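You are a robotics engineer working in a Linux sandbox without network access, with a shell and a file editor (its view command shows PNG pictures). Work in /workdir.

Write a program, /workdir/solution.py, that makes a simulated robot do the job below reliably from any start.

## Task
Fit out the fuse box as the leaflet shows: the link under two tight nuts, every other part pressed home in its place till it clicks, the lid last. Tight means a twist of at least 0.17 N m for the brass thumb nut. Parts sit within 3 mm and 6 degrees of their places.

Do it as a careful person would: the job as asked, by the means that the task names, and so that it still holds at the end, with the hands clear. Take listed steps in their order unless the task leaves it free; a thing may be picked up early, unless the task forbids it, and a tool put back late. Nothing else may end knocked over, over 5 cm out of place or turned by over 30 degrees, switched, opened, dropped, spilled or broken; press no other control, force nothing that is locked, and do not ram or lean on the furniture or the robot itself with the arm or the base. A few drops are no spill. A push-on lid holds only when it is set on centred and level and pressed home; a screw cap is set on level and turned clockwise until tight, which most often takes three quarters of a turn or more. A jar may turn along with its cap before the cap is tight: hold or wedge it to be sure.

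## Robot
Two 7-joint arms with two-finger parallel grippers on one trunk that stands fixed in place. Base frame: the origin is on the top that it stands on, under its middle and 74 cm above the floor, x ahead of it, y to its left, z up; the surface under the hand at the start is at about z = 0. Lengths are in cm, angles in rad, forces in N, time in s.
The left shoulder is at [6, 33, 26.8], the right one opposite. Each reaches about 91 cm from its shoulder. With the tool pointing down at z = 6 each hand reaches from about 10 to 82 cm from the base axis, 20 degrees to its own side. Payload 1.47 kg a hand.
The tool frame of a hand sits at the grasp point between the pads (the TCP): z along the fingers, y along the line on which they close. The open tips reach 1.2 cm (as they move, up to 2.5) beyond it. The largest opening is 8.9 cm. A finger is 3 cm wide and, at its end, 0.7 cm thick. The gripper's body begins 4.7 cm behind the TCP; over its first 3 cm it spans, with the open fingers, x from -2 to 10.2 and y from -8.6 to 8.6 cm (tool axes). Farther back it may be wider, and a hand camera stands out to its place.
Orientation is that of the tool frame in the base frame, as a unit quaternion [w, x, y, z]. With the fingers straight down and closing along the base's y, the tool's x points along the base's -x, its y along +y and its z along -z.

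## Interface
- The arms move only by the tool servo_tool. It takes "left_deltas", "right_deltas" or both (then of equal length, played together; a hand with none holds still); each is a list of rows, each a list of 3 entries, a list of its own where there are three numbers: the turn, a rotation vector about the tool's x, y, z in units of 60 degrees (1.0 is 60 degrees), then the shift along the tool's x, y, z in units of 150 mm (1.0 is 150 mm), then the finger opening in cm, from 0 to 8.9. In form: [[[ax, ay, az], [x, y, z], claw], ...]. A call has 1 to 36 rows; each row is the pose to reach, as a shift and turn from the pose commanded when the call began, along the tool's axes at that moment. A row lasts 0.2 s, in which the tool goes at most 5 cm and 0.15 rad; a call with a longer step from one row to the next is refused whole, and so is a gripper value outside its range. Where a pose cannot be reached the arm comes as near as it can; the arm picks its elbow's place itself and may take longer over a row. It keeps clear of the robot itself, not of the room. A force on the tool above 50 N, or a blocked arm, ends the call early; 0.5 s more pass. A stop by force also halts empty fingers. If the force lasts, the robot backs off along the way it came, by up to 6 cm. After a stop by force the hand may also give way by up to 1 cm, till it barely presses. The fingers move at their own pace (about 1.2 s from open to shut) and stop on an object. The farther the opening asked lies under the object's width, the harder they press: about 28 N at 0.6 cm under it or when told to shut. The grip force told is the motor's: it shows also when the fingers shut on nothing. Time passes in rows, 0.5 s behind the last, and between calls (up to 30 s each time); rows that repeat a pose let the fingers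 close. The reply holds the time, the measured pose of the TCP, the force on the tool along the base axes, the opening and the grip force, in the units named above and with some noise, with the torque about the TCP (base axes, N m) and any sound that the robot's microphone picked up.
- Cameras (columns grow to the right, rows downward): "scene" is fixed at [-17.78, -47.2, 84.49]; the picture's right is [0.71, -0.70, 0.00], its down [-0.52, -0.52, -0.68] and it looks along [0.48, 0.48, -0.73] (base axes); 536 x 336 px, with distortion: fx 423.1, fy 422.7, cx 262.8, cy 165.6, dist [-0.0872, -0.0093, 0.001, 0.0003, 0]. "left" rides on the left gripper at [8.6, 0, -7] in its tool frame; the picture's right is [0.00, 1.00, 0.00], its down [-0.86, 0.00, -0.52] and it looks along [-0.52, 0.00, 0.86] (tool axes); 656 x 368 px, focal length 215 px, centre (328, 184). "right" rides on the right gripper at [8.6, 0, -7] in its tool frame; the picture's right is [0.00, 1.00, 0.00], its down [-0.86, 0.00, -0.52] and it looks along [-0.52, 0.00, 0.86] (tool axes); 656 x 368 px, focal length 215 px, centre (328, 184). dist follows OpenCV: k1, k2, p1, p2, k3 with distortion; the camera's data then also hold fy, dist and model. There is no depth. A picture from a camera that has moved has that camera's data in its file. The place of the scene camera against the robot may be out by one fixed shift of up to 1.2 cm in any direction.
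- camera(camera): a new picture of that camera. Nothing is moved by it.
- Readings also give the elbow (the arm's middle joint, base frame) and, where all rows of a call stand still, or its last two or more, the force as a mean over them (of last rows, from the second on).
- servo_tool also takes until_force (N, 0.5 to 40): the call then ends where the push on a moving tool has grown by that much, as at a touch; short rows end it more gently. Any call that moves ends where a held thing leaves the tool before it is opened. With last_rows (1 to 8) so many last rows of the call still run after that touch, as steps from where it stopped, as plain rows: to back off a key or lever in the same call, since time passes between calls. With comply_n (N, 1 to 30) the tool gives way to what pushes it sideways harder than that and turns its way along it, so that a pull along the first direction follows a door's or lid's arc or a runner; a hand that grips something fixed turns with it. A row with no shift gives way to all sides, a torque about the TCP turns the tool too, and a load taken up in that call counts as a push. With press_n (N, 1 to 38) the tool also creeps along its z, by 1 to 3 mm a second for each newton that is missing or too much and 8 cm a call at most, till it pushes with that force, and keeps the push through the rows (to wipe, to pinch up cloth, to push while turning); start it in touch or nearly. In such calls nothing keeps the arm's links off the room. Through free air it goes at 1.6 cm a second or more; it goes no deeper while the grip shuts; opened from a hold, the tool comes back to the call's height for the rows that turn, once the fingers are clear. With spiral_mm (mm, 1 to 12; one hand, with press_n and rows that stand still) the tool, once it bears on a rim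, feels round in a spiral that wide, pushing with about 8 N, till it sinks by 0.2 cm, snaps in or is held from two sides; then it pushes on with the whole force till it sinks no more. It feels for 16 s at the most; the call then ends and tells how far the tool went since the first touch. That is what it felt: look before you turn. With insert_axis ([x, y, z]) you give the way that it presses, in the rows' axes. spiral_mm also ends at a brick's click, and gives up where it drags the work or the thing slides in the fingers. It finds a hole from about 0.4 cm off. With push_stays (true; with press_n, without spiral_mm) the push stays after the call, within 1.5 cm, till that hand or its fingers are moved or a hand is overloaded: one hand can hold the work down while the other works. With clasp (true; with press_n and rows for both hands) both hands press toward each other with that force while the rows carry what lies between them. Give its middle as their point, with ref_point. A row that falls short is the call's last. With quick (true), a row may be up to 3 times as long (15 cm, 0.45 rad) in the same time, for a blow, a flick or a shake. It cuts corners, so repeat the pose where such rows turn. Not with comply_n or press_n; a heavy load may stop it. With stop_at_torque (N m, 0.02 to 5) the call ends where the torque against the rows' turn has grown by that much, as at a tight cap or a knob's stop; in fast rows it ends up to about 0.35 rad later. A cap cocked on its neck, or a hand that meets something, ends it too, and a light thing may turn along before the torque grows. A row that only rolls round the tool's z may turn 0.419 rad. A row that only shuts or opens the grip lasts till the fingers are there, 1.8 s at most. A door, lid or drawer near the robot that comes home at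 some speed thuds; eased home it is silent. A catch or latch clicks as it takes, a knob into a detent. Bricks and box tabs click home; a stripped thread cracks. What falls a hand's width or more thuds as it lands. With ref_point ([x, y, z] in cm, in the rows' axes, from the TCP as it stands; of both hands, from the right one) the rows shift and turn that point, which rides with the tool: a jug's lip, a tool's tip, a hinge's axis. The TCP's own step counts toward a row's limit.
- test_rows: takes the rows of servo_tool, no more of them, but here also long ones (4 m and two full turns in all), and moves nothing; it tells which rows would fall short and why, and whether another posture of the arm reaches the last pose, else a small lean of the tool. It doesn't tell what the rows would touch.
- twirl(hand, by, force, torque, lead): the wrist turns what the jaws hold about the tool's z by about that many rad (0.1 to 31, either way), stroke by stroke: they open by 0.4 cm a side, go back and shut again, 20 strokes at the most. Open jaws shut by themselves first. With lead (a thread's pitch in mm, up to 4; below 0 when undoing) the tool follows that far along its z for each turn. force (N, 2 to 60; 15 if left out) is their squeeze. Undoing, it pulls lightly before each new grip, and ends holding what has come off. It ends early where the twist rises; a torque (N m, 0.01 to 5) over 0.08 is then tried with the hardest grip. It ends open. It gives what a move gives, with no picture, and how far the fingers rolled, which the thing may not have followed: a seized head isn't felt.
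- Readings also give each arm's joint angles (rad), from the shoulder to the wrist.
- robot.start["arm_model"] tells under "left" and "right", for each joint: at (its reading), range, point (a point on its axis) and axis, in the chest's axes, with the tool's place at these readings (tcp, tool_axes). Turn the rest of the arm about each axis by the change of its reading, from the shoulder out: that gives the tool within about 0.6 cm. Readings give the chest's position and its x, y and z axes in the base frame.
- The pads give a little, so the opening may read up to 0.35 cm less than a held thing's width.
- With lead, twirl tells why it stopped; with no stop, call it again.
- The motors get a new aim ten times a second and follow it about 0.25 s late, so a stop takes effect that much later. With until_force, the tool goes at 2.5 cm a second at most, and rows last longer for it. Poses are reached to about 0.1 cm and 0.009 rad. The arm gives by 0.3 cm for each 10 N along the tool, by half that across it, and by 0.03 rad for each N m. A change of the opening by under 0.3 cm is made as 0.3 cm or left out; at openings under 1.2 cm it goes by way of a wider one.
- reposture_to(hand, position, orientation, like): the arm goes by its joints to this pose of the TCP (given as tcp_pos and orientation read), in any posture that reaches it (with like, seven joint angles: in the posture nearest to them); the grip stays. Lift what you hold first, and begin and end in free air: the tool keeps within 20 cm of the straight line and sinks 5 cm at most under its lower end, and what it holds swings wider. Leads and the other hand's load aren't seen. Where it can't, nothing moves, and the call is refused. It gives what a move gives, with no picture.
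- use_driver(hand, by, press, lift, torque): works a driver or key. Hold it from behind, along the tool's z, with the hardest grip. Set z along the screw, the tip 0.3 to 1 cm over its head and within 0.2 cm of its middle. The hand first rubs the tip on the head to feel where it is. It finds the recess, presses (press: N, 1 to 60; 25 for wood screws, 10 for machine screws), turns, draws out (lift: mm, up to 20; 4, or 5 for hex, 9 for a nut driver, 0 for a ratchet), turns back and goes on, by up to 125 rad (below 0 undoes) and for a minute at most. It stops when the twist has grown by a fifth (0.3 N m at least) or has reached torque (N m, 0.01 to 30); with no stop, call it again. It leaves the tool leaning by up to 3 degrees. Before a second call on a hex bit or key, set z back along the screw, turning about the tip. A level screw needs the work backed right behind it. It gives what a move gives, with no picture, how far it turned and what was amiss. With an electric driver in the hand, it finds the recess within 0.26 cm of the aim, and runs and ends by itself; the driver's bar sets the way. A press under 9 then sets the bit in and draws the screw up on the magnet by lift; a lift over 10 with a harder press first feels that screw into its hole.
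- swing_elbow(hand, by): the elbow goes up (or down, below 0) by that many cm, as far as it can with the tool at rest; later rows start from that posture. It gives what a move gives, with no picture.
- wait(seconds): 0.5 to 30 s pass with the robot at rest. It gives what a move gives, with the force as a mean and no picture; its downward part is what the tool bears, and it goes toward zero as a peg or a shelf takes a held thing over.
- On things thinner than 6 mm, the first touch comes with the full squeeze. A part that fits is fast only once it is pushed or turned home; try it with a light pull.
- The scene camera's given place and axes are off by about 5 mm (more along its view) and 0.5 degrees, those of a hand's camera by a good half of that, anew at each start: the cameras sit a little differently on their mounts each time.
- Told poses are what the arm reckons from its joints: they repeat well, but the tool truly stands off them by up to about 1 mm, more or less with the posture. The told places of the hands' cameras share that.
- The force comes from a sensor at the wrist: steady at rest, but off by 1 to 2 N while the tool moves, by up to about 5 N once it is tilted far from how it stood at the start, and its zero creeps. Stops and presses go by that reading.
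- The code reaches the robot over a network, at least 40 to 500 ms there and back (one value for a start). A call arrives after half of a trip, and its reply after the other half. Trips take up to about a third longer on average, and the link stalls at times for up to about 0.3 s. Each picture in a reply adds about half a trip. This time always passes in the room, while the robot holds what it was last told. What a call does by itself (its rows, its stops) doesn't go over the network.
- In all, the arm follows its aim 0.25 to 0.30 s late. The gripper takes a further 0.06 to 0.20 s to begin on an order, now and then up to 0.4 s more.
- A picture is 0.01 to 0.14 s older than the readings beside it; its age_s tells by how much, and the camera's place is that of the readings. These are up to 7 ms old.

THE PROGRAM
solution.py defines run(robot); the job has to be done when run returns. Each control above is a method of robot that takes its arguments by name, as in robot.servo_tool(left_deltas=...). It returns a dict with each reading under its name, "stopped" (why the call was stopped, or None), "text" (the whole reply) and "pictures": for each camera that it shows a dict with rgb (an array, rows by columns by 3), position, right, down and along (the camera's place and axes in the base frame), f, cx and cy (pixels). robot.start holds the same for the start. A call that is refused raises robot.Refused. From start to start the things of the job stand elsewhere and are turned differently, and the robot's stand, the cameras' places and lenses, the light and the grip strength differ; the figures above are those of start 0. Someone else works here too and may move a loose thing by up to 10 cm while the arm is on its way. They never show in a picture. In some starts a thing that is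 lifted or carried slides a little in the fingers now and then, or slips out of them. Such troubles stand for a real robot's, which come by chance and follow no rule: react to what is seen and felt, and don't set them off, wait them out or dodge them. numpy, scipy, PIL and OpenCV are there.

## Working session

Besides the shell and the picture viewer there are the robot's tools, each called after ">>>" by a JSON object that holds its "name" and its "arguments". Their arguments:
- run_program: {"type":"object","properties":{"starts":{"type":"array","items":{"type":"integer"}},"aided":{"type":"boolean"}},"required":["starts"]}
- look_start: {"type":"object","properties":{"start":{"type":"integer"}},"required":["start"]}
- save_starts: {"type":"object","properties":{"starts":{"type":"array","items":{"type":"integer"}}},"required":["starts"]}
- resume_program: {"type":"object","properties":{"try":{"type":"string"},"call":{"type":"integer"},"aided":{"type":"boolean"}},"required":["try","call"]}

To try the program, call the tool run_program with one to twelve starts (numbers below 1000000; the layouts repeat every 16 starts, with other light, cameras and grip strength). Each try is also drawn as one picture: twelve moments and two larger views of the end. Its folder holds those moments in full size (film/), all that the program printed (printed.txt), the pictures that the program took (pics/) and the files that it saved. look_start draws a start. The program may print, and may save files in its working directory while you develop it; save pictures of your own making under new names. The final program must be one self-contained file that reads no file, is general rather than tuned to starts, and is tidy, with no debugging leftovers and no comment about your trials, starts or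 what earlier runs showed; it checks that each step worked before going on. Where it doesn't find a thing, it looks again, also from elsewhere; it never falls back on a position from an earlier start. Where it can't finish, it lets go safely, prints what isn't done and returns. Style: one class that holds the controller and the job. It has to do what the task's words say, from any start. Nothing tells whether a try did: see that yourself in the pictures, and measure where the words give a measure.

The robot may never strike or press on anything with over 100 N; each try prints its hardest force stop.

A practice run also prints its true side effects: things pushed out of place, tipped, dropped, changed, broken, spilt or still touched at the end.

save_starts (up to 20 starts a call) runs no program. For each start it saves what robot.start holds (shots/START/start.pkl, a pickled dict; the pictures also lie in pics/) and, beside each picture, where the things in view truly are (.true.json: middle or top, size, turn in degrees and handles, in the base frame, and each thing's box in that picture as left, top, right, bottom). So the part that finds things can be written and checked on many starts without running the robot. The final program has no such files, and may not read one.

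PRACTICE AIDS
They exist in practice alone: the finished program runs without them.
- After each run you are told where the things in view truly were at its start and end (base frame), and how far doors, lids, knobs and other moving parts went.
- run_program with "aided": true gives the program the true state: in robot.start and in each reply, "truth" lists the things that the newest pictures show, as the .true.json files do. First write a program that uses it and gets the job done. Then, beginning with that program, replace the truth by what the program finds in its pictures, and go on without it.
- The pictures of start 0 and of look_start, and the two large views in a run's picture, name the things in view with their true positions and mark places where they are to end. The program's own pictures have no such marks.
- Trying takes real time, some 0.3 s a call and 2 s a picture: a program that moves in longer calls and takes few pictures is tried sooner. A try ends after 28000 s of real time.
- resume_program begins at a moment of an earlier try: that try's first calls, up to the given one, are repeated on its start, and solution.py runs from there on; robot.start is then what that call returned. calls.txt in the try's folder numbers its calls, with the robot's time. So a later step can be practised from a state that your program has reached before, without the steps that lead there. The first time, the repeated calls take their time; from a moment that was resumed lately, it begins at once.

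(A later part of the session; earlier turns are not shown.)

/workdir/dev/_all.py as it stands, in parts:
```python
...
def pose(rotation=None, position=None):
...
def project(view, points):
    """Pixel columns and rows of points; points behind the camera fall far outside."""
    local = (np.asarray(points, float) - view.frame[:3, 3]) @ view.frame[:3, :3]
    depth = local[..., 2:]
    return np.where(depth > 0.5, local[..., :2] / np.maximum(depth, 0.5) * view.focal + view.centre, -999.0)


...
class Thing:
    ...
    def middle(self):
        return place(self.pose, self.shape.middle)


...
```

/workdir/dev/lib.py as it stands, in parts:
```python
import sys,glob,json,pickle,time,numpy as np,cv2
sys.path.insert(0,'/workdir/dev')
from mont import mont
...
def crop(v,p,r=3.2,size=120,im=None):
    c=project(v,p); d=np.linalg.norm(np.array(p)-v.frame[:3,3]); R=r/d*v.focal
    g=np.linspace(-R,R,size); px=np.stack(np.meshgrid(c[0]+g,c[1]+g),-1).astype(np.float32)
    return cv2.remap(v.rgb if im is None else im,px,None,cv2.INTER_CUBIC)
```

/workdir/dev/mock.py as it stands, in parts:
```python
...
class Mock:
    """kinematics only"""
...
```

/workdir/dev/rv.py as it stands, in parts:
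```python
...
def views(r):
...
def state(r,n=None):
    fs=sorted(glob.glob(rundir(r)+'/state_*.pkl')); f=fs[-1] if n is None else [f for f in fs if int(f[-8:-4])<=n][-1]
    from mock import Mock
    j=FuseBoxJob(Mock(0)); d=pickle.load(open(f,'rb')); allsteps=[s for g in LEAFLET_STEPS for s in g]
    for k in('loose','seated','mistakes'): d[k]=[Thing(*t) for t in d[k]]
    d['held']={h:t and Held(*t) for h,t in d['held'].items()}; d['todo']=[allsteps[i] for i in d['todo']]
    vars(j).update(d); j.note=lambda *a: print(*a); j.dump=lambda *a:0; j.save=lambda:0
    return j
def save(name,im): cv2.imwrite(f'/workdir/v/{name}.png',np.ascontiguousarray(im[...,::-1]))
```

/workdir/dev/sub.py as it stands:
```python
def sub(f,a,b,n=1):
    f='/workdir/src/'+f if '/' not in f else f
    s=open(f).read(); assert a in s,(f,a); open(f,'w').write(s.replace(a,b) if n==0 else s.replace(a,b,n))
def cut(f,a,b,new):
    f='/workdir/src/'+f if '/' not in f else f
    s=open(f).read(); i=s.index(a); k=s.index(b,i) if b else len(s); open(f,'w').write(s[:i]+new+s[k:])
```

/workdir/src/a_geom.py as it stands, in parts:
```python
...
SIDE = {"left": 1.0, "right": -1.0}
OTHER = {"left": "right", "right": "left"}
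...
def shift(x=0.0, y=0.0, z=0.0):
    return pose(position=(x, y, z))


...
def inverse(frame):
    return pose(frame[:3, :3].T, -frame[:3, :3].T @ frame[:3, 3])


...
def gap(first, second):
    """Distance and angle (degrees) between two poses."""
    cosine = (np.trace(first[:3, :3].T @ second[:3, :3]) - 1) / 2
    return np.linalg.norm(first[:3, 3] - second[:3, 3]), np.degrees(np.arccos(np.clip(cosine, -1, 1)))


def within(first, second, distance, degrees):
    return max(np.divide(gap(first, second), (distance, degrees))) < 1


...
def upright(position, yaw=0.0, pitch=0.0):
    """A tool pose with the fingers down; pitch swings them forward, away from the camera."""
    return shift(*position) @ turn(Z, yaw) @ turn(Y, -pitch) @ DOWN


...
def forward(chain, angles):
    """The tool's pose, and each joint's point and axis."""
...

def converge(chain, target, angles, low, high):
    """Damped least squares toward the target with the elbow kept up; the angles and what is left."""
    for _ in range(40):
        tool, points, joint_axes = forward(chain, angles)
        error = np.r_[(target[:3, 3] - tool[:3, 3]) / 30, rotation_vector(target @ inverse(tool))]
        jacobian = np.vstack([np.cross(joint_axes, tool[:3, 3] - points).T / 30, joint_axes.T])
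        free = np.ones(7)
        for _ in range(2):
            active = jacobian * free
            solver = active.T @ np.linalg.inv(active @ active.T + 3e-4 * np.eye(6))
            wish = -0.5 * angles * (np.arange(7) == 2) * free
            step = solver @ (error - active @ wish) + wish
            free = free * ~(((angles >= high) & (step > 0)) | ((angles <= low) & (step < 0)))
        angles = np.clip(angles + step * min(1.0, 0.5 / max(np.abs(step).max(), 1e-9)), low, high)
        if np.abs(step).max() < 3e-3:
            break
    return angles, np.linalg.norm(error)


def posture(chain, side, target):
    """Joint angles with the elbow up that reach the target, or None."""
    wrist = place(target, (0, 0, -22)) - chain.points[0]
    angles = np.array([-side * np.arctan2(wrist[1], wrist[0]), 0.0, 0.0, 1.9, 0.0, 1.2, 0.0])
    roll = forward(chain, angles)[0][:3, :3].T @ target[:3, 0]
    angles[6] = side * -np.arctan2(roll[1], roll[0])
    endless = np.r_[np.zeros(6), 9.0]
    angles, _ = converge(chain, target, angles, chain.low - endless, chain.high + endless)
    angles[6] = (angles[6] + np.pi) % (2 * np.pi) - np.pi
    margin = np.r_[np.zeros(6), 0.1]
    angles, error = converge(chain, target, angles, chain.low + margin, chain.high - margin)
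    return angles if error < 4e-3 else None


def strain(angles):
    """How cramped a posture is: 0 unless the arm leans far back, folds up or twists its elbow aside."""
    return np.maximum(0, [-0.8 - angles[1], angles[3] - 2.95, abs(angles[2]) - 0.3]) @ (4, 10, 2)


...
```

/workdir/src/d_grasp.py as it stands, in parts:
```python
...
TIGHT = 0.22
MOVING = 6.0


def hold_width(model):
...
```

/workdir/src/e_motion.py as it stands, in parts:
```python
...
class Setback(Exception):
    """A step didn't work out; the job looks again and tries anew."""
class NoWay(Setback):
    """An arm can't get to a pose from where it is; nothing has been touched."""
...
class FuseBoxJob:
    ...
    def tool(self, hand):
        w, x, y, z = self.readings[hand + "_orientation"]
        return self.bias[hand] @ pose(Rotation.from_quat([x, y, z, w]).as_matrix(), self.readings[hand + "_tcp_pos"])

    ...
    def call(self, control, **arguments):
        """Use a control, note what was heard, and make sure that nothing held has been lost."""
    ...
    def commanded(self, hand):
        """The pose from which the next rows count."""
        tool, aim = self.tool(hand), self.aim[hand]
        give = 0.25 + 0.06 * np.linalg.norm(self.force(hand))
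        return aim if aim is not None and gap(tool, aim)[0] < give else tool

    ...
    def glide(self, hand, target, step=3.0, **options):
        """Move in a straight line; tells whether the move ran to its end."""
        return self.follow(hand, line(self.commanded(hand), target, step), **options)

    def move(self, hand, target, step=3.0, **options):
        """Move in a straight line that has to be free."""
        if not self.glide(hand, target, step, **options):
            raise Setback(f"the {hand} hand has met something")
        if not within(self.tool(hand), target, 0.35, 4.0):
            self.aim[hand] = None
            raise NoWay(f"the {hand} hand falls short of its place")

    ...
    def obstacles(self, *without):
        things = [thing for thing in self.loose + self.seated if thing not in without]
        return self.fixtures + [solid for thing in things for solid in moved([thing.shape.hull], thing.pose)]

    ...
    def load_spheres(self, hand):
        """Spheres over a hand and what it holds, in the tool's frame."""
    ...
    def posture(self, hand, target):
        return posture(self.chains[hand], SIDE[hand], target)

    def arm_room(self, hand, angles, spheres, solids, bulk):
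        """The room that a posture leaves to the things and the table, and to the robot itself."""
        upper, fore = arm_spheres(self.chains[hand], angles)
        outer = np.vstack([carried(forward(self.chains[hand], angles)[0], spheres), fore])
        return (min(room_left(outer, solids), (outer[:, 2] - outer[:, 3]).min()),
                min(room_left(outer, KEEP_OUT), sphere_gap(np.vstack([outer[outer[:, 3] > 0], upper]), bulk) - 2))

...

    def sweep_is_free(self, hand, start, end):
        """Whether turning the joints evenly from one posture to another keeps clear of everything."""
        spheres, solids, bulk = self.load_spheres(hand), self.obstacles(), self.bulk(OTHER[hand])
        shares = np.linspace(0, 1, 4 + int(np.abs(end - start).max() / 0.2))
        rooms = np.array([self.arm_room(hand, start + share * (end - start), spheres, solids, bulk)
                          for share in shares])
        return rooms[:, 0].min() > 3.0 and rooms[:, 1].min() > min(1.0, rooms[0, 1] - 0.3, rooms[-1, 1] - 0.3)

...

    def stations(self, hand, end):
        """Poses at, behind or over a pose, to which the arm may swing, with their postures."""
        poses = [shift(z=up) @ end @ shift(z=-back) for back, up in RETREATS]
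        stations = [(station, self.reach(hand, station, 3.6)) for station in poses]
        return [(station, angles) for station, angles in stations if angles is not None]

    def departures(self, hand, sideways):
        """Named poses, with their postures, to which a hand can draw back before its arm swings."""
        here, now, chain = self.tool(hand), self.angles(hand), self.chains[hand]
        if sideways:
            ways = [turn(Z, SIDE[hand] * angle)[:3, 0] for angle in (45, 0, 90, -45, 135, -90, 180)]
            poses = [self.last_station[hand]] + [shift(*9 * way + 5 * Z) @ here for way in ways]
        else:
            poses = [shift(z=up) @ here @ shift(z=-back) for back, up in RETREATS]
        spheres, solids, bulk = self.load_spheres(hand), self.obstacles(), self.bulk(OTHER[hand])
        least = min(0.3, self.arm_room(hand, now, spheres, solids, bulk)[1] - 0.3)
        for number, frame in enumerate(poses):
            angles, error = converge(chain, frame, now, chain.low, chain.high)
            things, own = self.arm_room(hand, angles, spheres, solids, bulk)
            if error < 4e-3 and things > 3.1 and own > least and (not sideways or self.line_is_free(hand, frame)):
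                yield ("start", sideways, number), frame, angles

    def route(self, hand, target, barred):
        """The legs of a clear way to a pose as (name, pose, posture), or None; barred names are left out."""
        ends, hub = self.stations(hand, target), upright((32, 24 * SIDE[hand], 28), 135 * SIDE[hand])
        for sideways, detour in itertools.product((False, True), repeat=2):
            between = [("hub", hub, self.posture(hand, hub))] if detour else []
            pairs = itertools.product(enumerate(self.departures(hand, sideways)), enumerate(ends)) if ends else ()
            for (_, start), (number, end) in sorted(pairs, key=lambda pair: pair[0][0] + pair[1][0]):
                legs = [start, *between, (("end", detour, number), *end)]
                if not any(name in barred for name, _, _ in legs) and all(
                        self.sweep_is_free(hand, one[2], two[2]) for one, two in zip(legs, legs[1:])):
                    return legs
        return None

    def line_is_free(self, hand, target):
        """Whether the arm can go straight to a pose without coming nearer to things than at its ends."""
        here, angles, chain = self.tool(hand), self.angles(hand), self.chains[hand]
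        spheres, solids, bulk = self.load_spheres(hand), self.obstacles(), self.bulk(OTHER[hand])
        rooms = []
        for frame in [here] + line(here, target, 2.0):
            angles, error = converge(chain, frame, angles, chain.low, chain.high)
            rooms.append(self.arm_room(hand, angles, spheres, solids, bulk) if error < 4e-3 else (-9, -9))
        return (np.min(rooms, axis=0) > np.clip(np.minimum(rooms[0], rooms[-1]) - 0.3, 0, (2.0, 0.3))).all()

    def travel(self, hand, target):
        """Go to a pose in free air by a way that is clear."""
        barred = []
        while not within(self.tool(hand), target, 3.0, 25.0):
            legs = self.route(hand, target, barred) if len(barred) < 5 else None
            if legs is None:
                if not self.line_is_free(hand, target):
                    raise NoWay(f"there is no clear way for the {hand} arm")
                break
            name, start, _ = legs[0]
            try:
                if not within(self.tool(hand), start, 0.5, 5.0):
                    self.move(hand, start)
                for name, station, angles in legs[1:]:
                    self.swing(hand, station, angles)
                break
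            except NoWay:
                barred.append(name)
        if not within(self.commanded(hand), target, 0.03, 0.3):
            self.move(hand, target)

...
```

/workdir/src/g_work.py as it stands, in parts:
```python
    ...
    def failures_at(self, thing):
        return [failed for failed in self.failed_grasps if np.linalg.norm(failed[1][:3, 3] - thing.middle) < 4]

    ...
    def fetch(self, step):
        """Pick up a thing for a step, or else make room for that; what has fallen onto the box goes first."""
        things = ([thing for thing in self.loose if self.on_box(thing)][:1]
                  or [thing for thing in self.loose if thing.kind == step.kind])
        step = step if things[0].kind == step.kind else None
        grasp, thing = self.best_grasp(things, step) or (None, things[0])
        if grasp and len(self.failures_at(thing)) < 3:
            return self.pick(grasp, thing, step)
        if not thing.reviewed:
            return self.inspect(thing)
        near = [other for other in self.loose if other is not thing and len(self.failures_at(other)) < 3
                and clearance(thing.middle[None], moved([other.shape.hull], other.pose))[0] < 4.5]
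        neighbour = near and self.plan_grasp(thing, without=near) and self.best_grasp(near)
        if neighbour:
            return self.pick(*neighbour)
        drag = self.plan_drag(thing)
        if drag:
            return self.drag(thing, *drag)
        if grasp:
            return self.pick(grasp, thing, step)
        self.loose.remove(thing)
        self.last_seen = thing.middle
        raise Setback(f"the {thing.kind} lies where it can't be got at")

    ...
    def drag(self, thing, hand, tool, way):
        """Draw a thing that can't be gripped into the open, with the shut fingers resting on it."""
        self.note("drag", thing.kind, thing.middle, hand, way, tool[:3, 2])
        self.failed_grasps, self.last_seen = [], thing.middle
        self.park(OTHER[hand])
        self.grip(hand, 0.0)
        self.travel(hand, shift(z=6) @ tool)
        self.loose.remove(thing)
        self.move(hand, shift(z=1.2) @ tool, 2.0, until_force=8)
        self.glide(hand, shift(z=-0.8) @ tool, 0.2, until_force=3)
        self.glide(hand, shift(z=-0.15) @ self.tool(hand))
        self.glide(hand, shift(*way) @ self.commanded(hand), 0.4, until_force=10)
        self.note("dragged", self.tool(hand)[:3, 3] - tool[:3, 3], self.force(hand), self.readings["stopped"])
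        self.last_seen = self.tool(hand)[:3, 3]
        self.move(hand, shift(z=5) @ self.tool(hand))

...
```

```bash
cd /workdir && ./cl 032 78 929 938; ./cl 032 68 1006 1014; ./cl 032 68 866 874;  W=170 ./lg 032 75 680 720; W=170 ./lg 032 78 1015 1060;  W=170 ./lg 032 65 1105 1150
```

```text
929 servo l 2 [26.12  9.65 10.22] [ 0.    0.1  -0.99] q  op 0.0 F [ 1.4 -0.8  0.4]   
930 servo l 1 [26.08  9.38 13.2 ] [ 0.    0.1  -0.99] q  op 0.0 F [ 1.1 -1.   0. ]   
931 repos l 0 [22.42 10.09 12.14] [ 0.42  0.   -0.91] q  op 0.0 F [ 1.3 -0.6 -0.1]   
932 servo l 2 [23.69 10.08  9.38] [ 0.42  0.01 -0.91] q  op 0.0 F [ 1.3 -0.7 -0.1]   
933 servo l 3 until_force=8 [23.68 10.07  4.6 ] [ 0.42  0.01 -0.91] q  op 0.0 F [ 1.3 -0.8 -0.4]   
934 servo l 10 until_force=3 [23.66 10.03  3.46] [ 0.42  0.   -0.91] q  op 0.0 F [ 0.8 -0.8  1.1]  stopped in row 8 (left hand):  
935 servo l 1 [23.69 10.03  3.45] [ 0.42  0.   -0.91] q  op 0.0 F [-1.3  0.   4.7]   
936 servo l 7 until_force=10 [21.12 10.04  3.25] [ 0.42  0.01 -0.91] q  op 0.0 F [ 1.3 -0.7  0.1]   
937 servo l 2 [21.09 10.11  8.21] [ 0.42  0.   -0.91] q  op 0.0 F [ 1.2 -0.8 -0.2]   
938 repos l 0 [20.39  2.98 17.99] [-0.28  0.   -0.96] q  op 0.0 F [ 1.1 -0.5  0.2]   
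1006 servo r 2 [ 35.59 -28.84  10.19] [ 0.    0.11 -0.99] q  op 0.0 F [ 0.3  0.6 -0.2]   
1007 servo r 1 [ 35.56 -29.17  13.21] [ 0.    0.11 -0.99] q  op 0.0 F [ 0.9  0.5 -0.5]   
1008 repos r 0 [ 36.19 -28.91  12.99] [-0.  0. -1.] q  op 0.0 F [ 0.5  0.6 -0.2]   
1009 servo r 2 [ 36.18 -28.91   9.95] [-0.  0. -1.] q  op 0.0 F [ 0.4  0.8 -0.1]   
1010 servo r 3 until_force=8 [ 36.24 -28.92   5.23] [ 0.  0. -1.] q  op 0.0 F [ 0.6  0.5 -0.3]   
1011 servo r 10 until_force=3 [ 36.24 -28.92   4.12] [ 0.  0. -1.] q  op 0.0 F [0.3 0.6 0.3]  stopped in row 7 (right hand): 
1012 servo r 1 [ 36.28 -28.99   4.12] [ 0.  0. -1.] q  op 0.0 F [0.7 1.2 2.2]   
1013 servo r 8 until_force=10 [ 36.   -29.4    4.12] [ 0.  0. -1.] q  op 0.0 F [1.  0.1 0.6]  stopped in row 4 (right hand): 
1014 servo r 2 [ 35.96 -29.39   8.98] [ 0.  0. -1.] q  op 0.0 F [ 0.4  0.3 -0.4]   
867 repos r 0 [ 12.44 -19.96   8.63] [ 0.11 -0.58 -0.81] q  op 4.08 F [0.5 0.4 0.2]   
869 servo r 1 [ 12.52 -20.27   8.65] [ 0.1  -0.58 -0.81] q  op 4.08 F [0.6 0.4 0.2]   
870 servo r 2 until_force=12 [ 12.89 -22.47   5.69] [ 0.1  -0.58 -0.81] q  op 4.08 F [ 0.6  0.3 -0.1]   
871 servo r 7 until_force=7 [ 13.24 -24.26   3.01] [ 0.1  -0.58 -0.81] q  op 4.08 F [0.3 0.5 0.3]   
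872 servo r 2 [ 13.23 -24.27   3.  ] [ 0.1  -0.58 -0.81] q  op 1.6 F [0.5 0.4 0.1]   
873 servo r 2 [ 13.23 -24.27   3.  ] [ 0.1  -0.58 -0.81] q  op 1.6 F [0.5 0.5 0.3]   
874 servo r 4 [ 12.58 -20.81   7.9 ] [ 0.1  -0.58 -0.81] q  op 1.6 F [ 0.8  0.3 -0.1]   
[681 t1482] pressed -0.15 True
[692 t1503] review orange fuse orange fuse 0.25 0.23 [ 38.57 -18.5 0.43] [-0. 1. 0.]
[692 t1503] grasp orange fuse right move 8.90 4.04 [ 38.76 -18.83 2.6 ] [-0. -0. -1.]
[695 t1509] SETBACK the right hand has met something
[704 t1521] review orange fuse orange fuse 0.27 0.29 [ 38.5 -18.51 0.43] [ 0. 1. -0.]
[704 t1521] grasp orange fuse right move 11.17 4.04 [ 38.69 -18.84 2.6 ] [ 0. 0. -1.]
[707 t1527] SETBACK the right hand has met something
[717 t1547] review orange fuse orange fuse 0.21 0.17 [ 38.54 -18.49 0.43] [-0. 1. 0.]
[717 t1547] grasp orange fuse left move 13.26 4.04 [ 38.72 -18.83 2.6 ] [-0. -0. -1.]
[1016 t2255] pressed -0.13 True
[1025 t2270] review lid lid 0.21 0.21 [38.87 38.64 3.3 ] [ 0. -0. -1.]
[1025 t2270] grasp lid left set 0.19 3.84 [38.87 38.64 7.65] [-0. -0. -1.]
[1030 t2279] STOPPED servo_tool stopped in row 5 (left hand): the held thing left the tool
[1030 t2281] SETBACK the lid has left the left hand
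[1036 t2294] spotted [('lid', [38.8, 38.8, 3.3], np.float64(0.21))] missing 0
[1041 t2306] review lid lid 0.21 0.22 [38.8 38.88 3.3 ] [ 0. 0. -1.]
[1041 t2306] grasp lid left set 0.19 3.84 [38.8 38.88 7.65] [-0. -0. -1.]
[1053 t2327] held lid 225.16 193.49 [0.14 0.73] [0.12 0. 0.02] [-0. -0.24 -0. ] ('err', [-0.75, 0.18, -6.72], 0)
[1056 t2335] gate -0.10
[1058 t2340] pressed -0.22 True
[1105 t2373] gate 0.35
[1107 t2377] pressed -0.07 True
[1116 t2391] review lid lid 0.05 0.06 [33.99 44.07 3.3 ] [ 0. 0. -1.]
[1116 t2391] SETBACK the lid isn't where it was seen
[1122 t2401] spotted [('lid', [39.1, 39.7, 3.3], np.float64(0.18))] missing 0
[1127 t2410] review lid lid 0.21 0.22 [39.15 39.69 3.3 ] [ 0. -0. -1.]
[1127 t2410] grasp lid left set 0.18 3.84 [39.15 39.69 7.65] [-0. -0. -1.]
[1140 t2432] held lid 149.39 122.30 [0.13 0.67] [-0.05 0.1 0.01] [0. 0.03 0. ] ('err', [-0.88, 0.41, -6.64], 1)
[1143 t2439] gate -0.07
[1145 t2443] pressed -0.19 True
```

```bash
cd /workdir && ./cl 032 75 692 697; ./cl 032 75 705 708;  ./cl 032 75 718 724; cat > /tmp/a5.py <<'EOF'
from rv import *
np.set_printoptions(precision=2,suppress=True,linewidth=200)
V=[v for v in views('032_start75') if 685<v.n<718]
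j=state('032_start75',692)
print([(t.kind,t.middle.round(1)) for t in j.loose], j.box[:3,3], [r.pose[:3,3] for r in j.racks])
ims=[crop(v,np.array([38.5,-18.5,0.5]),70,3) if 0 else None for v in V]
out=[]
for v in V:
    c=project(v,np.array([38.5,-18.5,0.5])).astype(int); im=np.pad(v.rgb,((100,100),(100,100),(0,0)))[c[1]+20:c[1]+180,c[0]+20:c[0]+180]
    out.append(cv2.resize(im,None,fx=2.5,fy=2.5,interpolation=cv2.INTER_CUBIC))
save('m',np.hstack(out[:4]))
EOF
./py /tmp/a5.py
```

```text
693 servo r 1 [ 38.82 -18.78   9.59] [ 0.  0. -1.] q  op 4.08 F [-0.2  0.3 -0.6]   
694 servo r 2 until_force=12 [ 38.77 -18.79   5.8 ] [-0.  0. -1.] q  op 4.08 F [-0.1  0.2 -0.6]   
695 servo r 7 until_force=7 [ 38.83 -18.77   3.38] [-0.  0. -1.] q  op 4.08 F [-0.2  0.2  0. ]  stopped in row 7 (right hand): 
696 servo r 2 [ 38.82 -18.78   3.38] [-0.  0. -1.] q  op 4.08 F [-0.1  0.2 -0.2]   
697 servo r 5 [ 38.75 -18.81   9.42] [-0.  0. -1.] q  op 4.08 F [-0.1  0.1 -0.7]   
705 servo r 1 [ 38.79 -18.79   9.59] [-0.  0. -1.] q  op 4.08 F [ 0.1  0.2 -0.7]   
706 servo r 2 until_force=12 [ 38.67 -18.82   5.78] [-0.  0. -1.] q  op 4.08 F [ 0.1  0.2 -0.4]   
707 servo r 7 until_force=7 [ 38.76 -18.77   3.35] [-0.  0. -1.] q  op 4.08 F [0.1 0.4 0. ]  stopped in row 7 (right hand): 
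708 servo r 2 [ 38.75 -18.78   3.36] [-0.  0. -1.] q  op 4.08 F [ 0.   0.3 -0.3]   
718 servo l 1 [ 38.68 -18.83   9.59] [-0.  0. -1.] q  op 4.0 F [-0.4  0.4 -0.1]   
719 servo l 2 until_force=12 [ 38.73 -18.86   5.8 ] [-0.  0. -1.] q  op 4.0 F [-0.4  0.6 -0.5]   
720 servo l 7 until_force=7 [ 38.7  -18.8    2.64] [-0.  0. -1.] q  op 4.0 F [-0.4  0.5 -0.6]   
721 servo l 2 [ 38.7  -18.8    2.64] [-0.  0. -1.] q  op 2.88 F [-0.5  0.5  0. ]   
722 servo l 5 [ 38.71 -18.83   9.57] [-0.  0. -1.] q  op 2.88 F [-0.6  0.7 -0.8]   
723 repos l 0 [18.35 -8.02 16.5 ] [-0.  0. -1.] q  op 2.88 F [-0.4  0.3 -0.5]   
724 servo l 3 [18.36 -8.04  9.48] [-0.  0. -1.] q  op 2.88 F [-0.1  0.7 -0.2]   
[('green fuse', array([16.3,  5.1,  0.4])), ('orange fuse', array([ 10.3, -20.8,   0.4])), ('red fuse', array([ 38.3, -14.5,   1.2])), ('yellow fuse', array([44.9, -0.4,  0.9])), ('blue fuse', array([ 25.9, -49.8,   0.4])), ('lid', array([31.4, 33.4,  3.3])), ('orange fuse', array([ 38.5, -18.5,   0.4])), ('puller', array([ 28.3, -35.9,   2.7]))] [34.98 -2.01  0.04] [array([ 30.93, -29.  ,   1.69]), array([ 43.89, -30.5 ,   1.69])]
```

View /workdir/v/m.png

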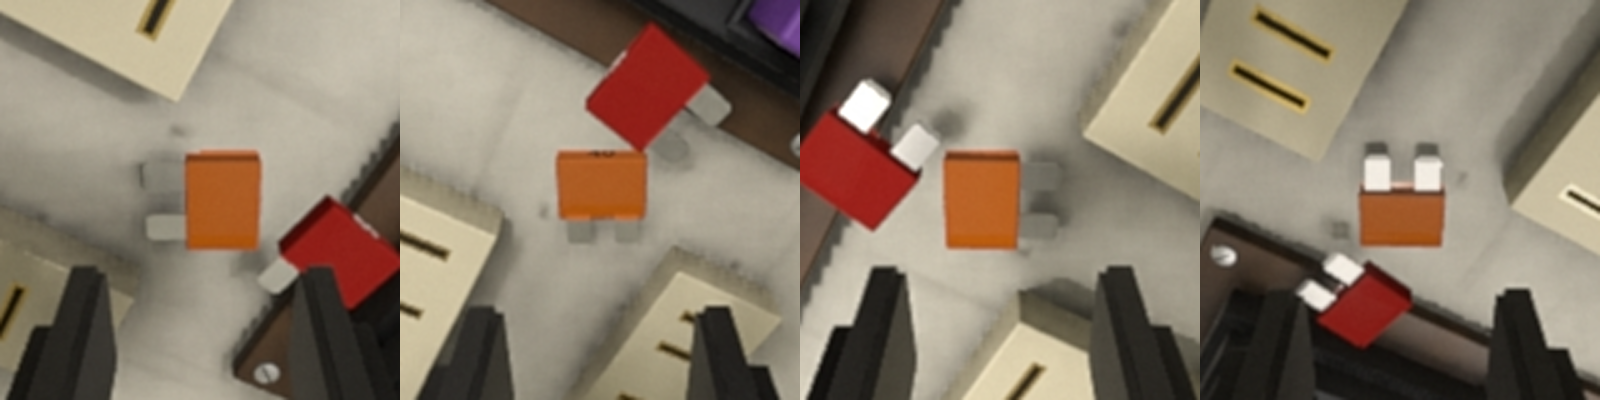

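```bash
cd /workdir && cat > /tmp/e2.py <<'EOF'
import sys; sys.path.insert(0,'/workdir/dev')
from sub import *
sub('a_geom.py','''def converge(chain, target, angles, low, high):
    """Damped least squares toward the target with the elbow kept up; the angles and what is left."""
    for _ in range(40):
''','''def converge(chain, target, angles, slack=0.0, elbow_up=0.0):
    """Damped least squares toward the target, with the joints' ranges widened by slack; the angles and what is left."""
    low, high = chain.low - slack, chain.high + slack
    for _ in range(40):
''')
sub('a_geom.py','wish = -0.5 * angles','wish = -elbow_up * angles')
cut('a_geom.py','    endless = np.r_','def strain','''    wrist_only = np.eye(7)[6]
    angles, _ = converge(chain, target, angles, 9 * wrist_only, 0.5)
    angles[6] = np.clip((angles[6] + np.pi) % (2 * np.pi) - np.pi, chain.low[6] + 0.05, chain.high[6] - 0.05)
    angles, error = converge(chain, target, angles, -0.05 * wrist_only, 0.5)
    return angles if error < 4e-3 else None


def pieces(chain, start, end):
    """Postures that cut an even turning of the joints into pieces in which the tool goes fairly straight."""
    for count in (1, 2, 3, 4):
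        path = np.array([forward(chain, angles)[0][:3, 3] for angles in np.linspace(start, end, 4 * count + 1)])
        straight = np.vstack([np.linspace(one, two, 4, endpoint=False) for one, two in zip(path[::4], path[4::4])])
        bulge = path[:-1] - straight
        if np.linalg.norm(bulge, axis=1).max() < 15 and bulge[:, 2].min() > -3.5:
            break
    return np.linspace(start, end, count + 1)[1:]


''')
sub('e_motion.py','converge(chain, frame, now, chain.low, chain.high)','converge(chain, frame, now, 0.07)')
sub('e_motion.py','converge(chain, frame, angles, chain.low, chain.high)','converge(chain, frame, angles, 0.07)')
cut('e_motion.py','    def sweep_is_free','    def stations','''    def sweep_is_free(self, hand, start, end, margin, wary=False):
        """Whether turning the joints evenly from one posture to another keeps clear of everything.

        Near the robot itself the arm may choose a lower way of its own; a wary check leaves room for that.
        """
        spheres, solids, bulk = self.load_spheres(hand), self.obstacles(), self.bulk(OTHER[hand])
        postures = np.linspace(start, end, 4 + int(np.abs(end - start).max() / 0.2))
        things, own = np.transpose([self.arm_room(hand, angles, spheres, solids, bulk) for angles in postures])
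        return (things.min() > margin + 4 * (wary and own.min() < 3)
                and own.min() > min(margin / 3, own[0] - 0.3, own[-1] - 0.3))

    def swing(self, hand, target, angles):
        """Turn the joints evenly to a pose in that posture."""
        chain = self.chains[hand]
        if not self.sweep_is_free(hand, self.angles(hand), angles, 2.0):
            raise NoWay(f"the {hand} arm stands badly for its way")
        for like in pieces(chain, self.angles(hand), angles):
            station = target if np.allclose(like, angles) else forward(chain, like)[0]
            told = inverse(self.bias[hand]) @ station
            x, y, z, w = Rotation.from_matrix(told[:3, :3]).as_quat()
            self.aim[hand] = None
            self.call("reposture_to", hand=hand, position=told[:3, 3].tolist(),
                      orientation=[float(w), float(x), float(y), float(z)], like=like.tolist())
            if self.readings["stopped"] or gap(self.tool(hand), station)[0] > 0.6:
                raise Setback(f"the {hand} arm has stopped on its way")
        self.aim[hand] = self.last_station[hand] = target

''')
sub('e_motion.py','"""Named poses, with their postures, to which a hand can draw back before its arm swings."""','"""Poses, with their postures, to which a hand can draw back before its arm swings."""')
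sub('e_motion.py','for number, frame in enumerate(poses):','for frame in poses:')
sub('e_motion.py','yield ("start", sideways, number), frame, angles','yield frame, angles')
cut('e_motion.py','    def route','    def line_is_free','''    def route(self, hand, target, failures):
        """The legs of a clear way to a pose as (pose, posture), or None; after failures, a more roundabout one."""
        ends, hub = self.stations(hand, target), upright((32, 24 * SIDE[hand], 28), 135 * SIDE[hand])
        ends = ends[min(failures, len(ends) - 1):]
        for sideways, detour in list(itertools.product((False, True), repeat=2))[min(failures, 3):] if ends else ():
            starts = list(self.departures(hand, sideways))[max(0, failures - 2):]
            between = [(hub, self.posture(hand, hub))] if detour else []
            pairs = sorted(itertools.product(range(len(starts)), range(len(ends))), key=sum)
            for wary, (start, end) in itertools.product((True, False), pairs):
                legs = [starts[start], *between, ends[end]]
                if all(self.sweep_is_free(hand, one[1], two[1], 3.0, wary) for one, two in zip(legs, legs[1:])):
                    return legs
        return None

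''')
cut('e_motion.py','        barred = []','        if not within(self.commanded(hand), target, 0.03','''        for failures in itertools.count():
            if within(self.tool(hand), target, 3.0, 25.0):
                break
            if abs(self.angles(hand)[2]) > 0.8:
                with contextlib.suppress(NoWay):
                    self.call("swing_elbow", hand=hand, by=30)
            legs = self.route(hand, target, failures) if failures < 6 else None
            if legs is None:
                if not self.line_is_free(hand, target):
                    raise NoWay(f"there is no clear way for the {hand} arm")
                break
            with contextlib.suppress(NoWay):
                if not within(self.tool(hand), legs[0][0], 0.5, 5.0):
                    self.move(hand, legs[0][0])
                for leg in legs[1:]:
                    self.swing(hand, *leg)
                break
''')
sub('g_work.py','if grasp and len(self.failures_at(thing)) < 3:','if grasp and grasp.cost < AWKWARD and len(self.failures_at(thing)) < 3:')
sub('d_grasp.py','MOVING = 6.0\n','MOVING = 6.0\nAWKWARD = 18.0\n')
sub('g_work.py','''        self.glide(hand, shift(z=-0.8) @ tool, 0.2, until_force=3)
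        self.glide(hand, shift(z=-0.15) @ self.tool(hand))
        self.glide(hand, shift(*way) @ self.commanded(hand), 0.4, until_force=10)
''','''        self.glide(hand, shift(z=-0.8) @ tool, 0.1, until_force=3)
        self.aim[hand] = None
        self.glide(hand, shift(*way) @ self.tool(hand), 0.15, press_n=4, comply_n=9, insert_axis=(-tool[2, :3]).tolist())
        self.aim[hand] = None
''')
EOF
./py /tmp/e2.py; ./mk dev/x_dev.py dev/x_run.py; cat dev/p4.py dev/p5.py; cat py; head -30 dev/lib.py
```

```text
2265 solution.py
from rv import *
from mock import *
np.set_printoptions(precision=1,suppress=True,linewidth=200)
steps=[s for g in LEAFLET_STEPS for s in g]
for bx,by in [(25,8),(30,0),(35,-27),(35,23)]:
    j=state('026_start18',60); D=shift(bx,by)@inverse(j.box); j.box=D@j.box; j.fixtures=moved(j.fixtures,D); j.loose=[]; j.note=lambda *a:0
    j.mount={h:np.eye(4) for h in HANDS}; j.bias={h:np.eye(4) for h in HANDS}
    j.picture=lambda h: 'v'
    out=[]
    for hand in HANDS:
        o=''
        for s in [steps[i] for i in (0,1,2,3,7,8,13,14,18,19)]:
            for h in HANDS: j.robot.set(h,parking(h),j.posture(h,parking(h)))
            j.readings=j.robot.r; j.aim=dict.fromkeys(HANDS)
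            m=SHAPES[s.kind]; j.held={hand:Held(s.kind,inverse(top_grip(m)),hold_width(m),'set'),OTHER[hand]:None}
            j.robot.r[hand+'_gripper_width']=hold_width(m); j.claw[hand]=hold_width(m)
            got=[]
            j.measure_held=lambda h,v: v and got.append((strain(j.angles(OTHER[h])),(heading(j.tool(OTHER[h]))-heading(j.tool(h))+180)%360-180))
            try:
                j.hover_over(hand,s,3.0); o+=f' {s.kind.split()[-1][:4]}:{strain(j.angles(hand)):.1f}'+('/%.1f@%d'%got[0] if got else '/NONE')
            except Setback as e: o+=f' {s.kind.split()[-1][:4]}:FAIL({str(e)[:18]})'
        print(bx,by,hand[0],o)
from rv import *
from mock import *
np.set_printoptions(precision=1,suppress=True,linewidth=200)
steps=[s for g in LEAFLET_STEPS for s in g]
for r in sys.argv[1:]:
    j=state(r,62); j.note=lambda *a:0; t0=time.time(); o=[]
    for h in HANDS: j.robot.set(h,parking(h),j.posture(h,parking(h)))
    j.readings=j.robot.r
    for s in steps:
        things=[t for t in j.loose if t.kind==s.kind]
        if not things: o.append(s.kind+' MISSING'); continue
        p=j.best_grasp(things,s); t=p[1] if p else things[0]
        if not p or p[0].cost>5:
            d=None if p else j.plan_drag(t)
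            o.append(f'{s.kind}{t.middle}:'+(f'{p[0].hand[0]} {p[0].use} {p[0].cost:.1f}' if p else f'NONE drag={d and d[2]}'))
        j.loose.remove(t); j.seated.append(Thing(s.kind,j.box@s.seat))
    print(r,j.box[:2,3],f'{time.time()-t0:.0f}s',' | '.join(o))
#!/usr/bin/env bash
cd /workdir; PYTHONPATH=$PYTHONPATH:/workdir/dev OMP_NUM_THREADS=1 OPENBLAS_NUM_THREADS=1 exec python3 "$@"
import sys,glob,json,pickle,time,numpy as np,cv2
sys.path.insert(0,'/workdir/dev')
from mont import mont
np.set_printoptions(precision=3,suppress=True,linewidth=200)
_src=''.join(open(f).read() for f in sorted(glob.glob('/workdir/src/*.py')))
if open('/workdir/dev/_all.py').read()!=_src: open('/workdir/dev/_all.py','w').write(_src)
from _all import *
def load_pic(path):
    p=json.load(open(path[:-4]+'.json')); p['rgb']=np.ascontiguousarray(cv2.imread(path)[...,::-1]); return p
def view_of(path,hand,opening=8.9):
    p=load_pic(path); told=axes(p['along'],p['right'],p['position'])
    v=make_view(p,hand,told@inverse(CAMERA),opening); return v
def fat(d,white=None):
    v=SimpleNamespace(**d); v.maps={}
    v.open=np.ones(v.rgb.shape[:2],np.float32); paint(v.open,v,moved(hand_solids(v.opening)[:-1],v.tool),0.0,grow=9)
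    if white is not None: v.tone=v.rgb/white[v.hand]
    return v
def wire(im,v,solids,col=(255,0,255),k=1):
    for s in solids:
        n=len(s.corners)//2
        for a,b in [(i,(i+1)%n) for i in range(n)]+[(n+i,n+(i+1)%n) for i in range(n)]+([] if s.smooth else [(i,n+i) for i in range(n)]):
            p=project(v,np.linspace(s.corners[a],s.corners[b],12)); p=p[p[:,0]>-900]
            if len(p)>1: cv2.polylines(im,[np.round(((p+.5)*k-.5).clip(-3000,3000)*16).astype(np.int32)],False,col,1,cv2.LINE_AA,4)
    return im
def crop(v,p,r=3.2,size=120,im=None):
    c=project(v,p); d=np.linalg.norm(np.array(p)-v.frame[:3,3]); R=r/d*v.focal
    g=np.linspace(-R,R,size); px=np.stack(np.meshgrid(c[0]+g,c[1]+g),-1).astype(np.float32)
    return cv2.remap(v.rgb if im is None else im,px,None,cv2.INTER_CUBIC)
```

```bash
cd /workdir && cat dev/mock.py; time ./py dev/p4.py; time ./py dev/p5.py 032_start65 032_start66 032_start68 032_start73 032_start74 032_start75 032_start76 032_start78
```

```text
from lib import *
class Mock:
    """kinematics only"""
    class Refused(Exception): pass
    def __init__(s,n):
        s.start=pickle.load(open(f'/workdir/shots/{n}/start.pkl','rb')); s.r=dict(s.start); s.r['stopped']=None
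        s.ch={h:arm_chain(s.start['arm_model'][h],np.array(s.start['chest position'])) for h in HANDS}; s.log=[]
    def T(s,h):
        w,x,y,z=s.r[h+'_orientation']; return pose(Rotation.from_quat([x,y,z,w]).as_matrix(),s.r[h+'_tcp_pos'])
    def set(s,h,T,q):
        x,y,z,w=Rotation.from_matrix(T[:3,:3]).as_quat(); s.r=dict(s.r); s.r.update({h+'_orientation':[w,x,y,z],h+'_tcp_pos':T[:3,3].tolist(),h+'_joint angles':list(q)})
    def reposture_to(s,hand,position,orientation,like):
        w,x,y,z=orientation; s.set(hand,pose(Rotation.from_quat([x,y,z,w]).as_matrix(),position),like); s.log.append('swing'); return s.r
    def servo_tool(s,**k):
        for h in HANDS:
            if h+'_deltas' in k:
                T0=s.T(h); q=np.array(s.r[h+'_joint angles']); c=s.ch[h]
                for a,b,cl in k[h+'_deltas']:
                    T=T0@nudge([*np.array(b)*15,*np.array(a)*np.radians(60)]); q,e=converge(c,T,q,c.low,c.high)
                if e>5e-3: print('MOCK short',h,e)
                s.set(h,T,q); s.r[h+'_gripper_width']=cl
        s.log.append('glide'); return s.r
def truth(n):
    T={}
    for f in glob.glob(f'/workdir/shots/{n}/pics/*.true.json'):
        d=json.load(open(f)); d=d if isinstance(d,list) else d.get('things',d)
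        for t in d: T[(t['name'],tuple(t['centre']))]=t
    return list(T.values())
MOCK short left 1.174746620065674
MOCK short left 1.1716320390809154
MOCK short left 1.1930947945892232
MOCK short left 1.7100022101385237
MOCK short right 3.061602419198363
MOCK short left 1.9527747215816698
MOCK short left 0.6936245466330857
MOCK short right 2.659635811043788
MOCK short left 1.039907115754686
MOCK short left 0.7268491204940014
MOCK short right 2.801995934587188
MOCK short right 2.6690663513299713
MOCK short left 1.0585564774649228
MOCK short right 2.4678733544630873
MOCK short left 2.662550251645908
MOCK short left 2.061082126057106
MOCK short left 1.2831326970429004
MOCK short left 1.0950843915604491
25 8 l  link:1.6/0.0@-60 nut:0.5/NONE nut:1.6/NONE rela:0.0/0.0@-59 rela:0.0/0.0@-59 fuse:1.1/0.0@-125 pull:1.0/0.4@-125 fuse:1.6/0.0@-125 fuse:1.6/0.0@-125 lid:FAIL(there is no clear )
MOCK short right 1.2124056179147247
MOCK short right 1.2093599842084422
MOCK short right 1.2301910219307781
MOCK short right 2.2954895046403467
MOCK short right 1.952392020194584
MOCK short right 1.71582378109538
MOCK short right 1.3357916741919524
MOCK short right 1.729521311205444
MOCK short right 1.3503651144840523
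MOCK short left 2.9413666005622754
MOCK short right 2.1435964451742686
MOCK short left 0.8682125155040623
25 8 r  link:1.6/0.0@60 nut:0.5/NONE nut:1.6/NONE rela:0.0/0.0@-60 rela:0.0/0.0@60 fuse:1.1/0.0@60 pull:0.9/0.0@60 fuse:1.6/0.4@60 fuse:1.6/0.0@160 lid:0.0/0.0@-60
MOCK short left 1.4056871295509084
MOCK short left 1.3970771867154237
MOCK short left 1.4211386728948832
MOCK short left 1.798836762227524
MOCK short left 2.0998811647524023
MOCK short left 0.8830632747939905
MOCK short left 1.2612018942109127
MOCK short left 0.9157785903637569
MOCK short left 1.2822700202113746
MOCK short right 2.9521935010497073
MOCK short left 1.962453898043823
30 0 l  link:0.0/0.0@-60 nut:0.0/NONE nut:0.5/NONE rela:0.0/0.0@-59 rela:0.0/0.0@-90 fuse:0.0/0.0@-125 pull:0.0/0.0@-90 fuse:0.9/0.0@-125 fuse:0.9/0.0@-160 lid:0.0/0.0@-59
MOCK short right 0.9446077445873788
MOCK short right 0.9316922209177327
MOCK short right 0.9675405633090274
MOCK short right 2.099423351214267
MOCK short right 1.7984993288888502
MOCK short right 1.4384410747687486
MOCK short right 1.0582704264335552
MOCK short right 1.4588455071696556
MOCK short right 1.0834226057621
MOCK short right 1.9620556792112036
30 0 r  link:0.0/0.0@125 nut:0.0/NONE nut:0.5/NONE rela:0.0/0.0@90 rela:0.0/0.0@60 fuse:0.0/0.2@90 pull:0.0/0.3@125 fuse:0.8/0.0@60 fuse:0.8/0.0@90 lid:0.0/0.0@60
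MOCK short left 2.345344144659046
MOCK short left 1.7267804716981796
MOCK short left 2.123839027923024
MOCK short left 1.7434921237964218
MOCK short left 2.1366680311017743
MOCK short left 2.5625701637956966
35 -27 l  link:FAIL(the left hand can') nut:FAIL(the left hand can') nut:FAIL(there is no clear ) rela:0.0/0.0@60 rela:FAIL(the left hand can') fuse:0.0/0.0@-90 pull:0.0/0.0@-90 fuse:0.0/0.2@-90 fuse:0.0/0.0@-90 lid:0.0/0.0@60
MOCK short right 0.3161971701407091
MOCK short right 0.276660917532878
MOCK short right 0.3760699798420851
MOCK short right 1.6469209932610467
MOCK short right 1.5809307668124812
MOCK short left 2.7677210109845647
MOCK short right 0.5576587997833865
MOCK short right 0.2826622069771166
MOCK short right 0.6075168168494639
MOCK short right 0.3669665416000572
MOCK short left 2.9029983820629677
MOCK short right 1.6140502690014715
35 -27 r  link:0.0/0.0@90 nut:0.0/NONE nut:0.0/NONE rela:0.0/0.0@60 rela:0.0/0.0@-160 fuse:0.0/0.0@125 pull:0.0/0.0@125 fuse:0.0/0.0@125 fuse:0.0/0.0@125 lid:0.0/NONE
MOCK short left 0.658652616193592
MOCK short left 0.6406340184310421
MOCK short left 0.6893827148122441
MOCK short left 1.580979335674555
MOCK short left 1.6897984828449442
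MOCK short left 0.2637295713918704
MOCK short right 2.935560201281828
MOCK short left 0.5149174189736571
MOCK short left 0.357208124669103
MOCK short left 0.5655526440311045
MOCK short left 1.636082526972551
35 23 l  link:0.0/0.0@-125 nut:0.0/NONE nut:0.0/NONE rela:0.0/NONE rela:0.0/0.0@-59 fuse:0.0/0.0@-125 pull:0.0/0.0@-125 fuse:0.0/0.0@-125 fuse:0.0/0.0@-125 lid:0.0/0.0@60
MOCK short right 1.6502545126617199
MOCK short right 1.6431315567955675
MOCK short right 1.6627694579179049
MOCK short right 2.248067655394008
MOCK short right 2.175340574855479
MOCK short right 1.7797993479639125
MOCK short right 2.188660178248708
MOCK short right 1.7951289094189846
MOCK short right 2.459366463036912
35 23 r  link:0.0/0.0@90 nut:0.0/NONE nut:0.0/NONE rela:FAIL(the right hand can) rela:0.0/0.0@90 fuse:0.0/0.6@125 pull:0.0/0.0@90 fuse:0.0/0.0@90 fuse:0.0/0.1@90 lid:0.0/0.0@-60
032_start65 [25.  8.] 28s link[ 3.9 19.7  0.8]:l set 7.5 | nut[20.  30.5  0.8]:l move 8.2 | nut[19.7 41.   0.8]:l move 8.4 | white relay[23.9 21.8  1.5]:r pass 7.1 | flasher[  4.8 -17.5   1.4]:r move 12.3 | red fuse[36.6  2.5  0.4]:l move 6.8 | yellow fuse[11.4 -9.4  0.4]:l move 9.5 | green fuse[ 28.4 -10.5   0.4]:r move 9.3 | puller[ 18.4 -26.    2.7]:r move 11.1 | green fuse[ 19.2 -32.5   0.4]:r move 10.4 | orange fuse[13.9 -0.4  0.4]:r move 9.7 | yellow fuse[  6.4 -23.4   0.4]:r move 13.3 | red fuse[ 2.6 -9.   0.4]:r move 21.6 | blue fuse[ 28.4 -22.    0.4]:r move 6.8
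032_start66 [35. 13.] 17s brown relay[41.2  1.   2.2]:l move 9.8 | white relay[40.  25.3  2.3]:l move 22.7 | blue fuse[ 11.5 -20.2   0.4]:r move 10.9 | green fuse[48.6 14.6  0.4]:l move 6.6 | red fuse[ 17.  -20.7   0.4]:r move 9.4 | blue fuse[13.4  2.5  0.4]:l move 11.4
032_start68 [ 35. -17.] 19s brown relay[  7.2 -47.8   1.4]:r pass 5.1 | green fuse[ 47.2 -24.6   0.4]:r move 6.4 | orange fuse[ 26.8 -31.1   0.4]:r move 13.7 | green fuse[ 31.3 -54.    0.4]:r move 8.8 | orange fuse[ 16.1 -37.5   0.4]:NONE drag=None | red fuse[ 13.3 -24.6   0.4]:r move 14.1 | blue fuse[ 35.6 -29.    1.2]:NONE drag=[-1.5 -2.6  0. ]
032_start73 [35.  8.] 20s nut[16.7 19.8  0.8]:l move 7.7 | nut[18.5 29.7  0.8]:l move 9.1 | brown relay[ 39.2 -20.6   1.4]:r pass 5.9 | red fuse[10.5 -5.7  0.4]:r move 9.6 | orange fuse[ 24.9 -33.5   0.4]:r move 9.3 | orange fuse[  8.1 -11.9   0.4]:r move 12.2 | yellow fuse[36.8 -9.5  0.4]:r move 8.6 | red fuse[35.3 -4.1  1.2]:NONE drag=[ 0.6 -2.4  0. ] | blue fuse[ 38.7 -31.    0.4]:r move 8.3
032_start74 [34.9 13. ] 30s nut[15.1 49.1  0.8]:l move 7.7 | orange fuse[ 14.7 -20.8   0.4]:r move 9.8 | red fuse[33.1  0.1  1.1]:l move 7.8 | blue fuse[11.6  9.2  0.4]:r move 8.7
032_start75 [35. -2.] 19s nut[ 8.9 23.9  0.8]:l move 8.9 | nut[19.4 37.3  0.8]:l move 17.5 | white relay[ 25.9 -17.7   1.4]:r pass 5.0 | red fuse[ 16.7 -21.5   0.4]:r move 12.5 | yellow fuse[13.  -8.4  0.4]:l move 8.2 | orange fuse[ 38.5 -18.5   0.4]:r move 8.6 | puller[ 28.3 -35.9   2.7]:r move 11.2 | orange fuse[ 10.3 -20.8   0.4]:r move 13.9 | yellow fuse[44.9 -0.4  0.9]:l move 8.2 | red fuse[ 38.3 -14.5   1.2]:NONE drag=[-1.3 -2.2  0. ]
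032_start76 [35. 13.] 19s flasher[36.5 -4.2  1.4]:r move 11.0 | red fuse[ 20.8 -19.1   0.4]:l pass 5.4 | green fuse[ 38.1 -20.4   0.4]:NONE drag=[-0.  -6.5  0. ] | orange fuse[12.4  1.8  0.4]:l move 8.2 | green fuse[31.5 -1.9  0.4]:NONE drag=None | orange fuse[ 20.  -29.9   0.4]:r move 10.8 | yellow fuse[15.  19.   0.4]:l move 9.5 | red fuse[ 15.1 -14.4   0.4]:l pass 6.1 | blue fuse[33.1  0.2  1.2]:l move 7.4
032_start78 [35. 13.] 16s flasher[40.2 -7.7  1.4]:NONE drag=[-1.3  0.7  0. ] | green fuse[29.6 -3.   0.4]:r move 9.8 | orange fuse[ 20.9 -28.4   0.4]:r move 10.6 | yellow fuse[25.4 -1.6  0.4]:r move 6.8 | blue fuse[26.1  9.5  1.2]:NONE drag=[-2.5  0.   0. ]
real	0m20.736s
user	0m20.394s
sys	0m0.094s

real	2m48.720s
user	2m42.232s
sys	0m0.121s
```

```bash
cd /workdir && sed -i 's/converge(c,T,q,c.low,c.high)/converge(c,T,q,0.08)/' dev/mock.py && cat >> dev/mock.py <<'EOF'
Mock.swing_elbow=lambda s,hand,by: s.r
EOF
time ./py dev/p4.py
```

```text
25 8 l  link:0.0/0.0@-60 nut:0.0/NONE nut:0.0/NONE rela:0.0/0.0@-59 rela:0.0/6.6@-60 fuse:0.1/0.0@-125 pull:0.0/0.3@-90 fuse:1.1/0.0@-90 fuse:0.0/1.2@-125 lid:0.0/0.0@60
25 8 r  link:0.0/0.0@60 nut:0.0/NONE nut:0.0/NONE rela:0.0/0.0@-60 rela:0.0/0.1@60 fuse:0.0/0.0@60 pull:0.0/0.0@60 fuse:0.0/0.0@60 fuse:0.0/0.0@60 lid:0.0/0.0@-60
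30 0 l  link:0.0/0.0@-60 nut:0.0/NONE nut:0.0/NONE rela:0.0/0.0@-59 rela:0.0/0.0@60 fuse:0.0/0.7@-125 pull:0.0/0.0@-90 fuse:0.0/0.5@-125 fuse:0.0/0.0@-60 lid:0.0/6.6@-60
30 0 r  link:0.0/0.0@125 nut:0.0/NONE nut:0.0/NONE rela:0.0/0.0@-60 rela:0.0/0.0@60 fuse:0.0/0.1@90 pull:0.0/0.0@90 fuse:0.0/0.0@60 fuse:0.0/0.5@90 lid:0.0/0.0@60
35 -27 l  link:FAIL(the left hand can') nut:FAIL(the left hand can') nut:FAIL(there is no clear ) rela:0.0/0.0@60 rela:FAIL(the left hand can') fuse:0.0/0.0@-90 pull:0.0/0.3@-125 fuse:0.0/0.0@-90 fuse:0.0/0.0@-90 lid:0.0/0.0@-125
35 -27 r  link:0.0/0.0@90 nut:0.0/NONE nut:0.2/NONE rela:0.0/0.0@-60 rela:0.0/0.0@-160 fuse:0.0/0.0@125 pull:0.0/0.0@125 fuse:0.0/0.0@125 fuse:0.2/0.0@125 lid:0.0/NONE
35 23 l  link:0.0/0.0@-125 nut:0.0/NONE nut:0.0/NONE rela:0.0/NONE rela:0.0/0.0@60 fuse:0.0/0.0@-125 pull:0.0/0.0@-125 fuse:0.3/0.0@-90 fuse:0.0/0.0@-125 lid:0.0/0.0@60
35 23 r  link:0.0/0.0@90 nut:0.0/NONE nut:0.0/NONE rela:FAIL(the right hand can) rela:0.0/0.0@-60 fuse:0.0/0.6@125 pull:0.0/0.0@90 fuse:0.0/0.7@125 fuse:0.0/0.0@90 lid:0.0/0.0@-60
real	1m1.360s
user	0m59.432s
sys	0m0.181s
```

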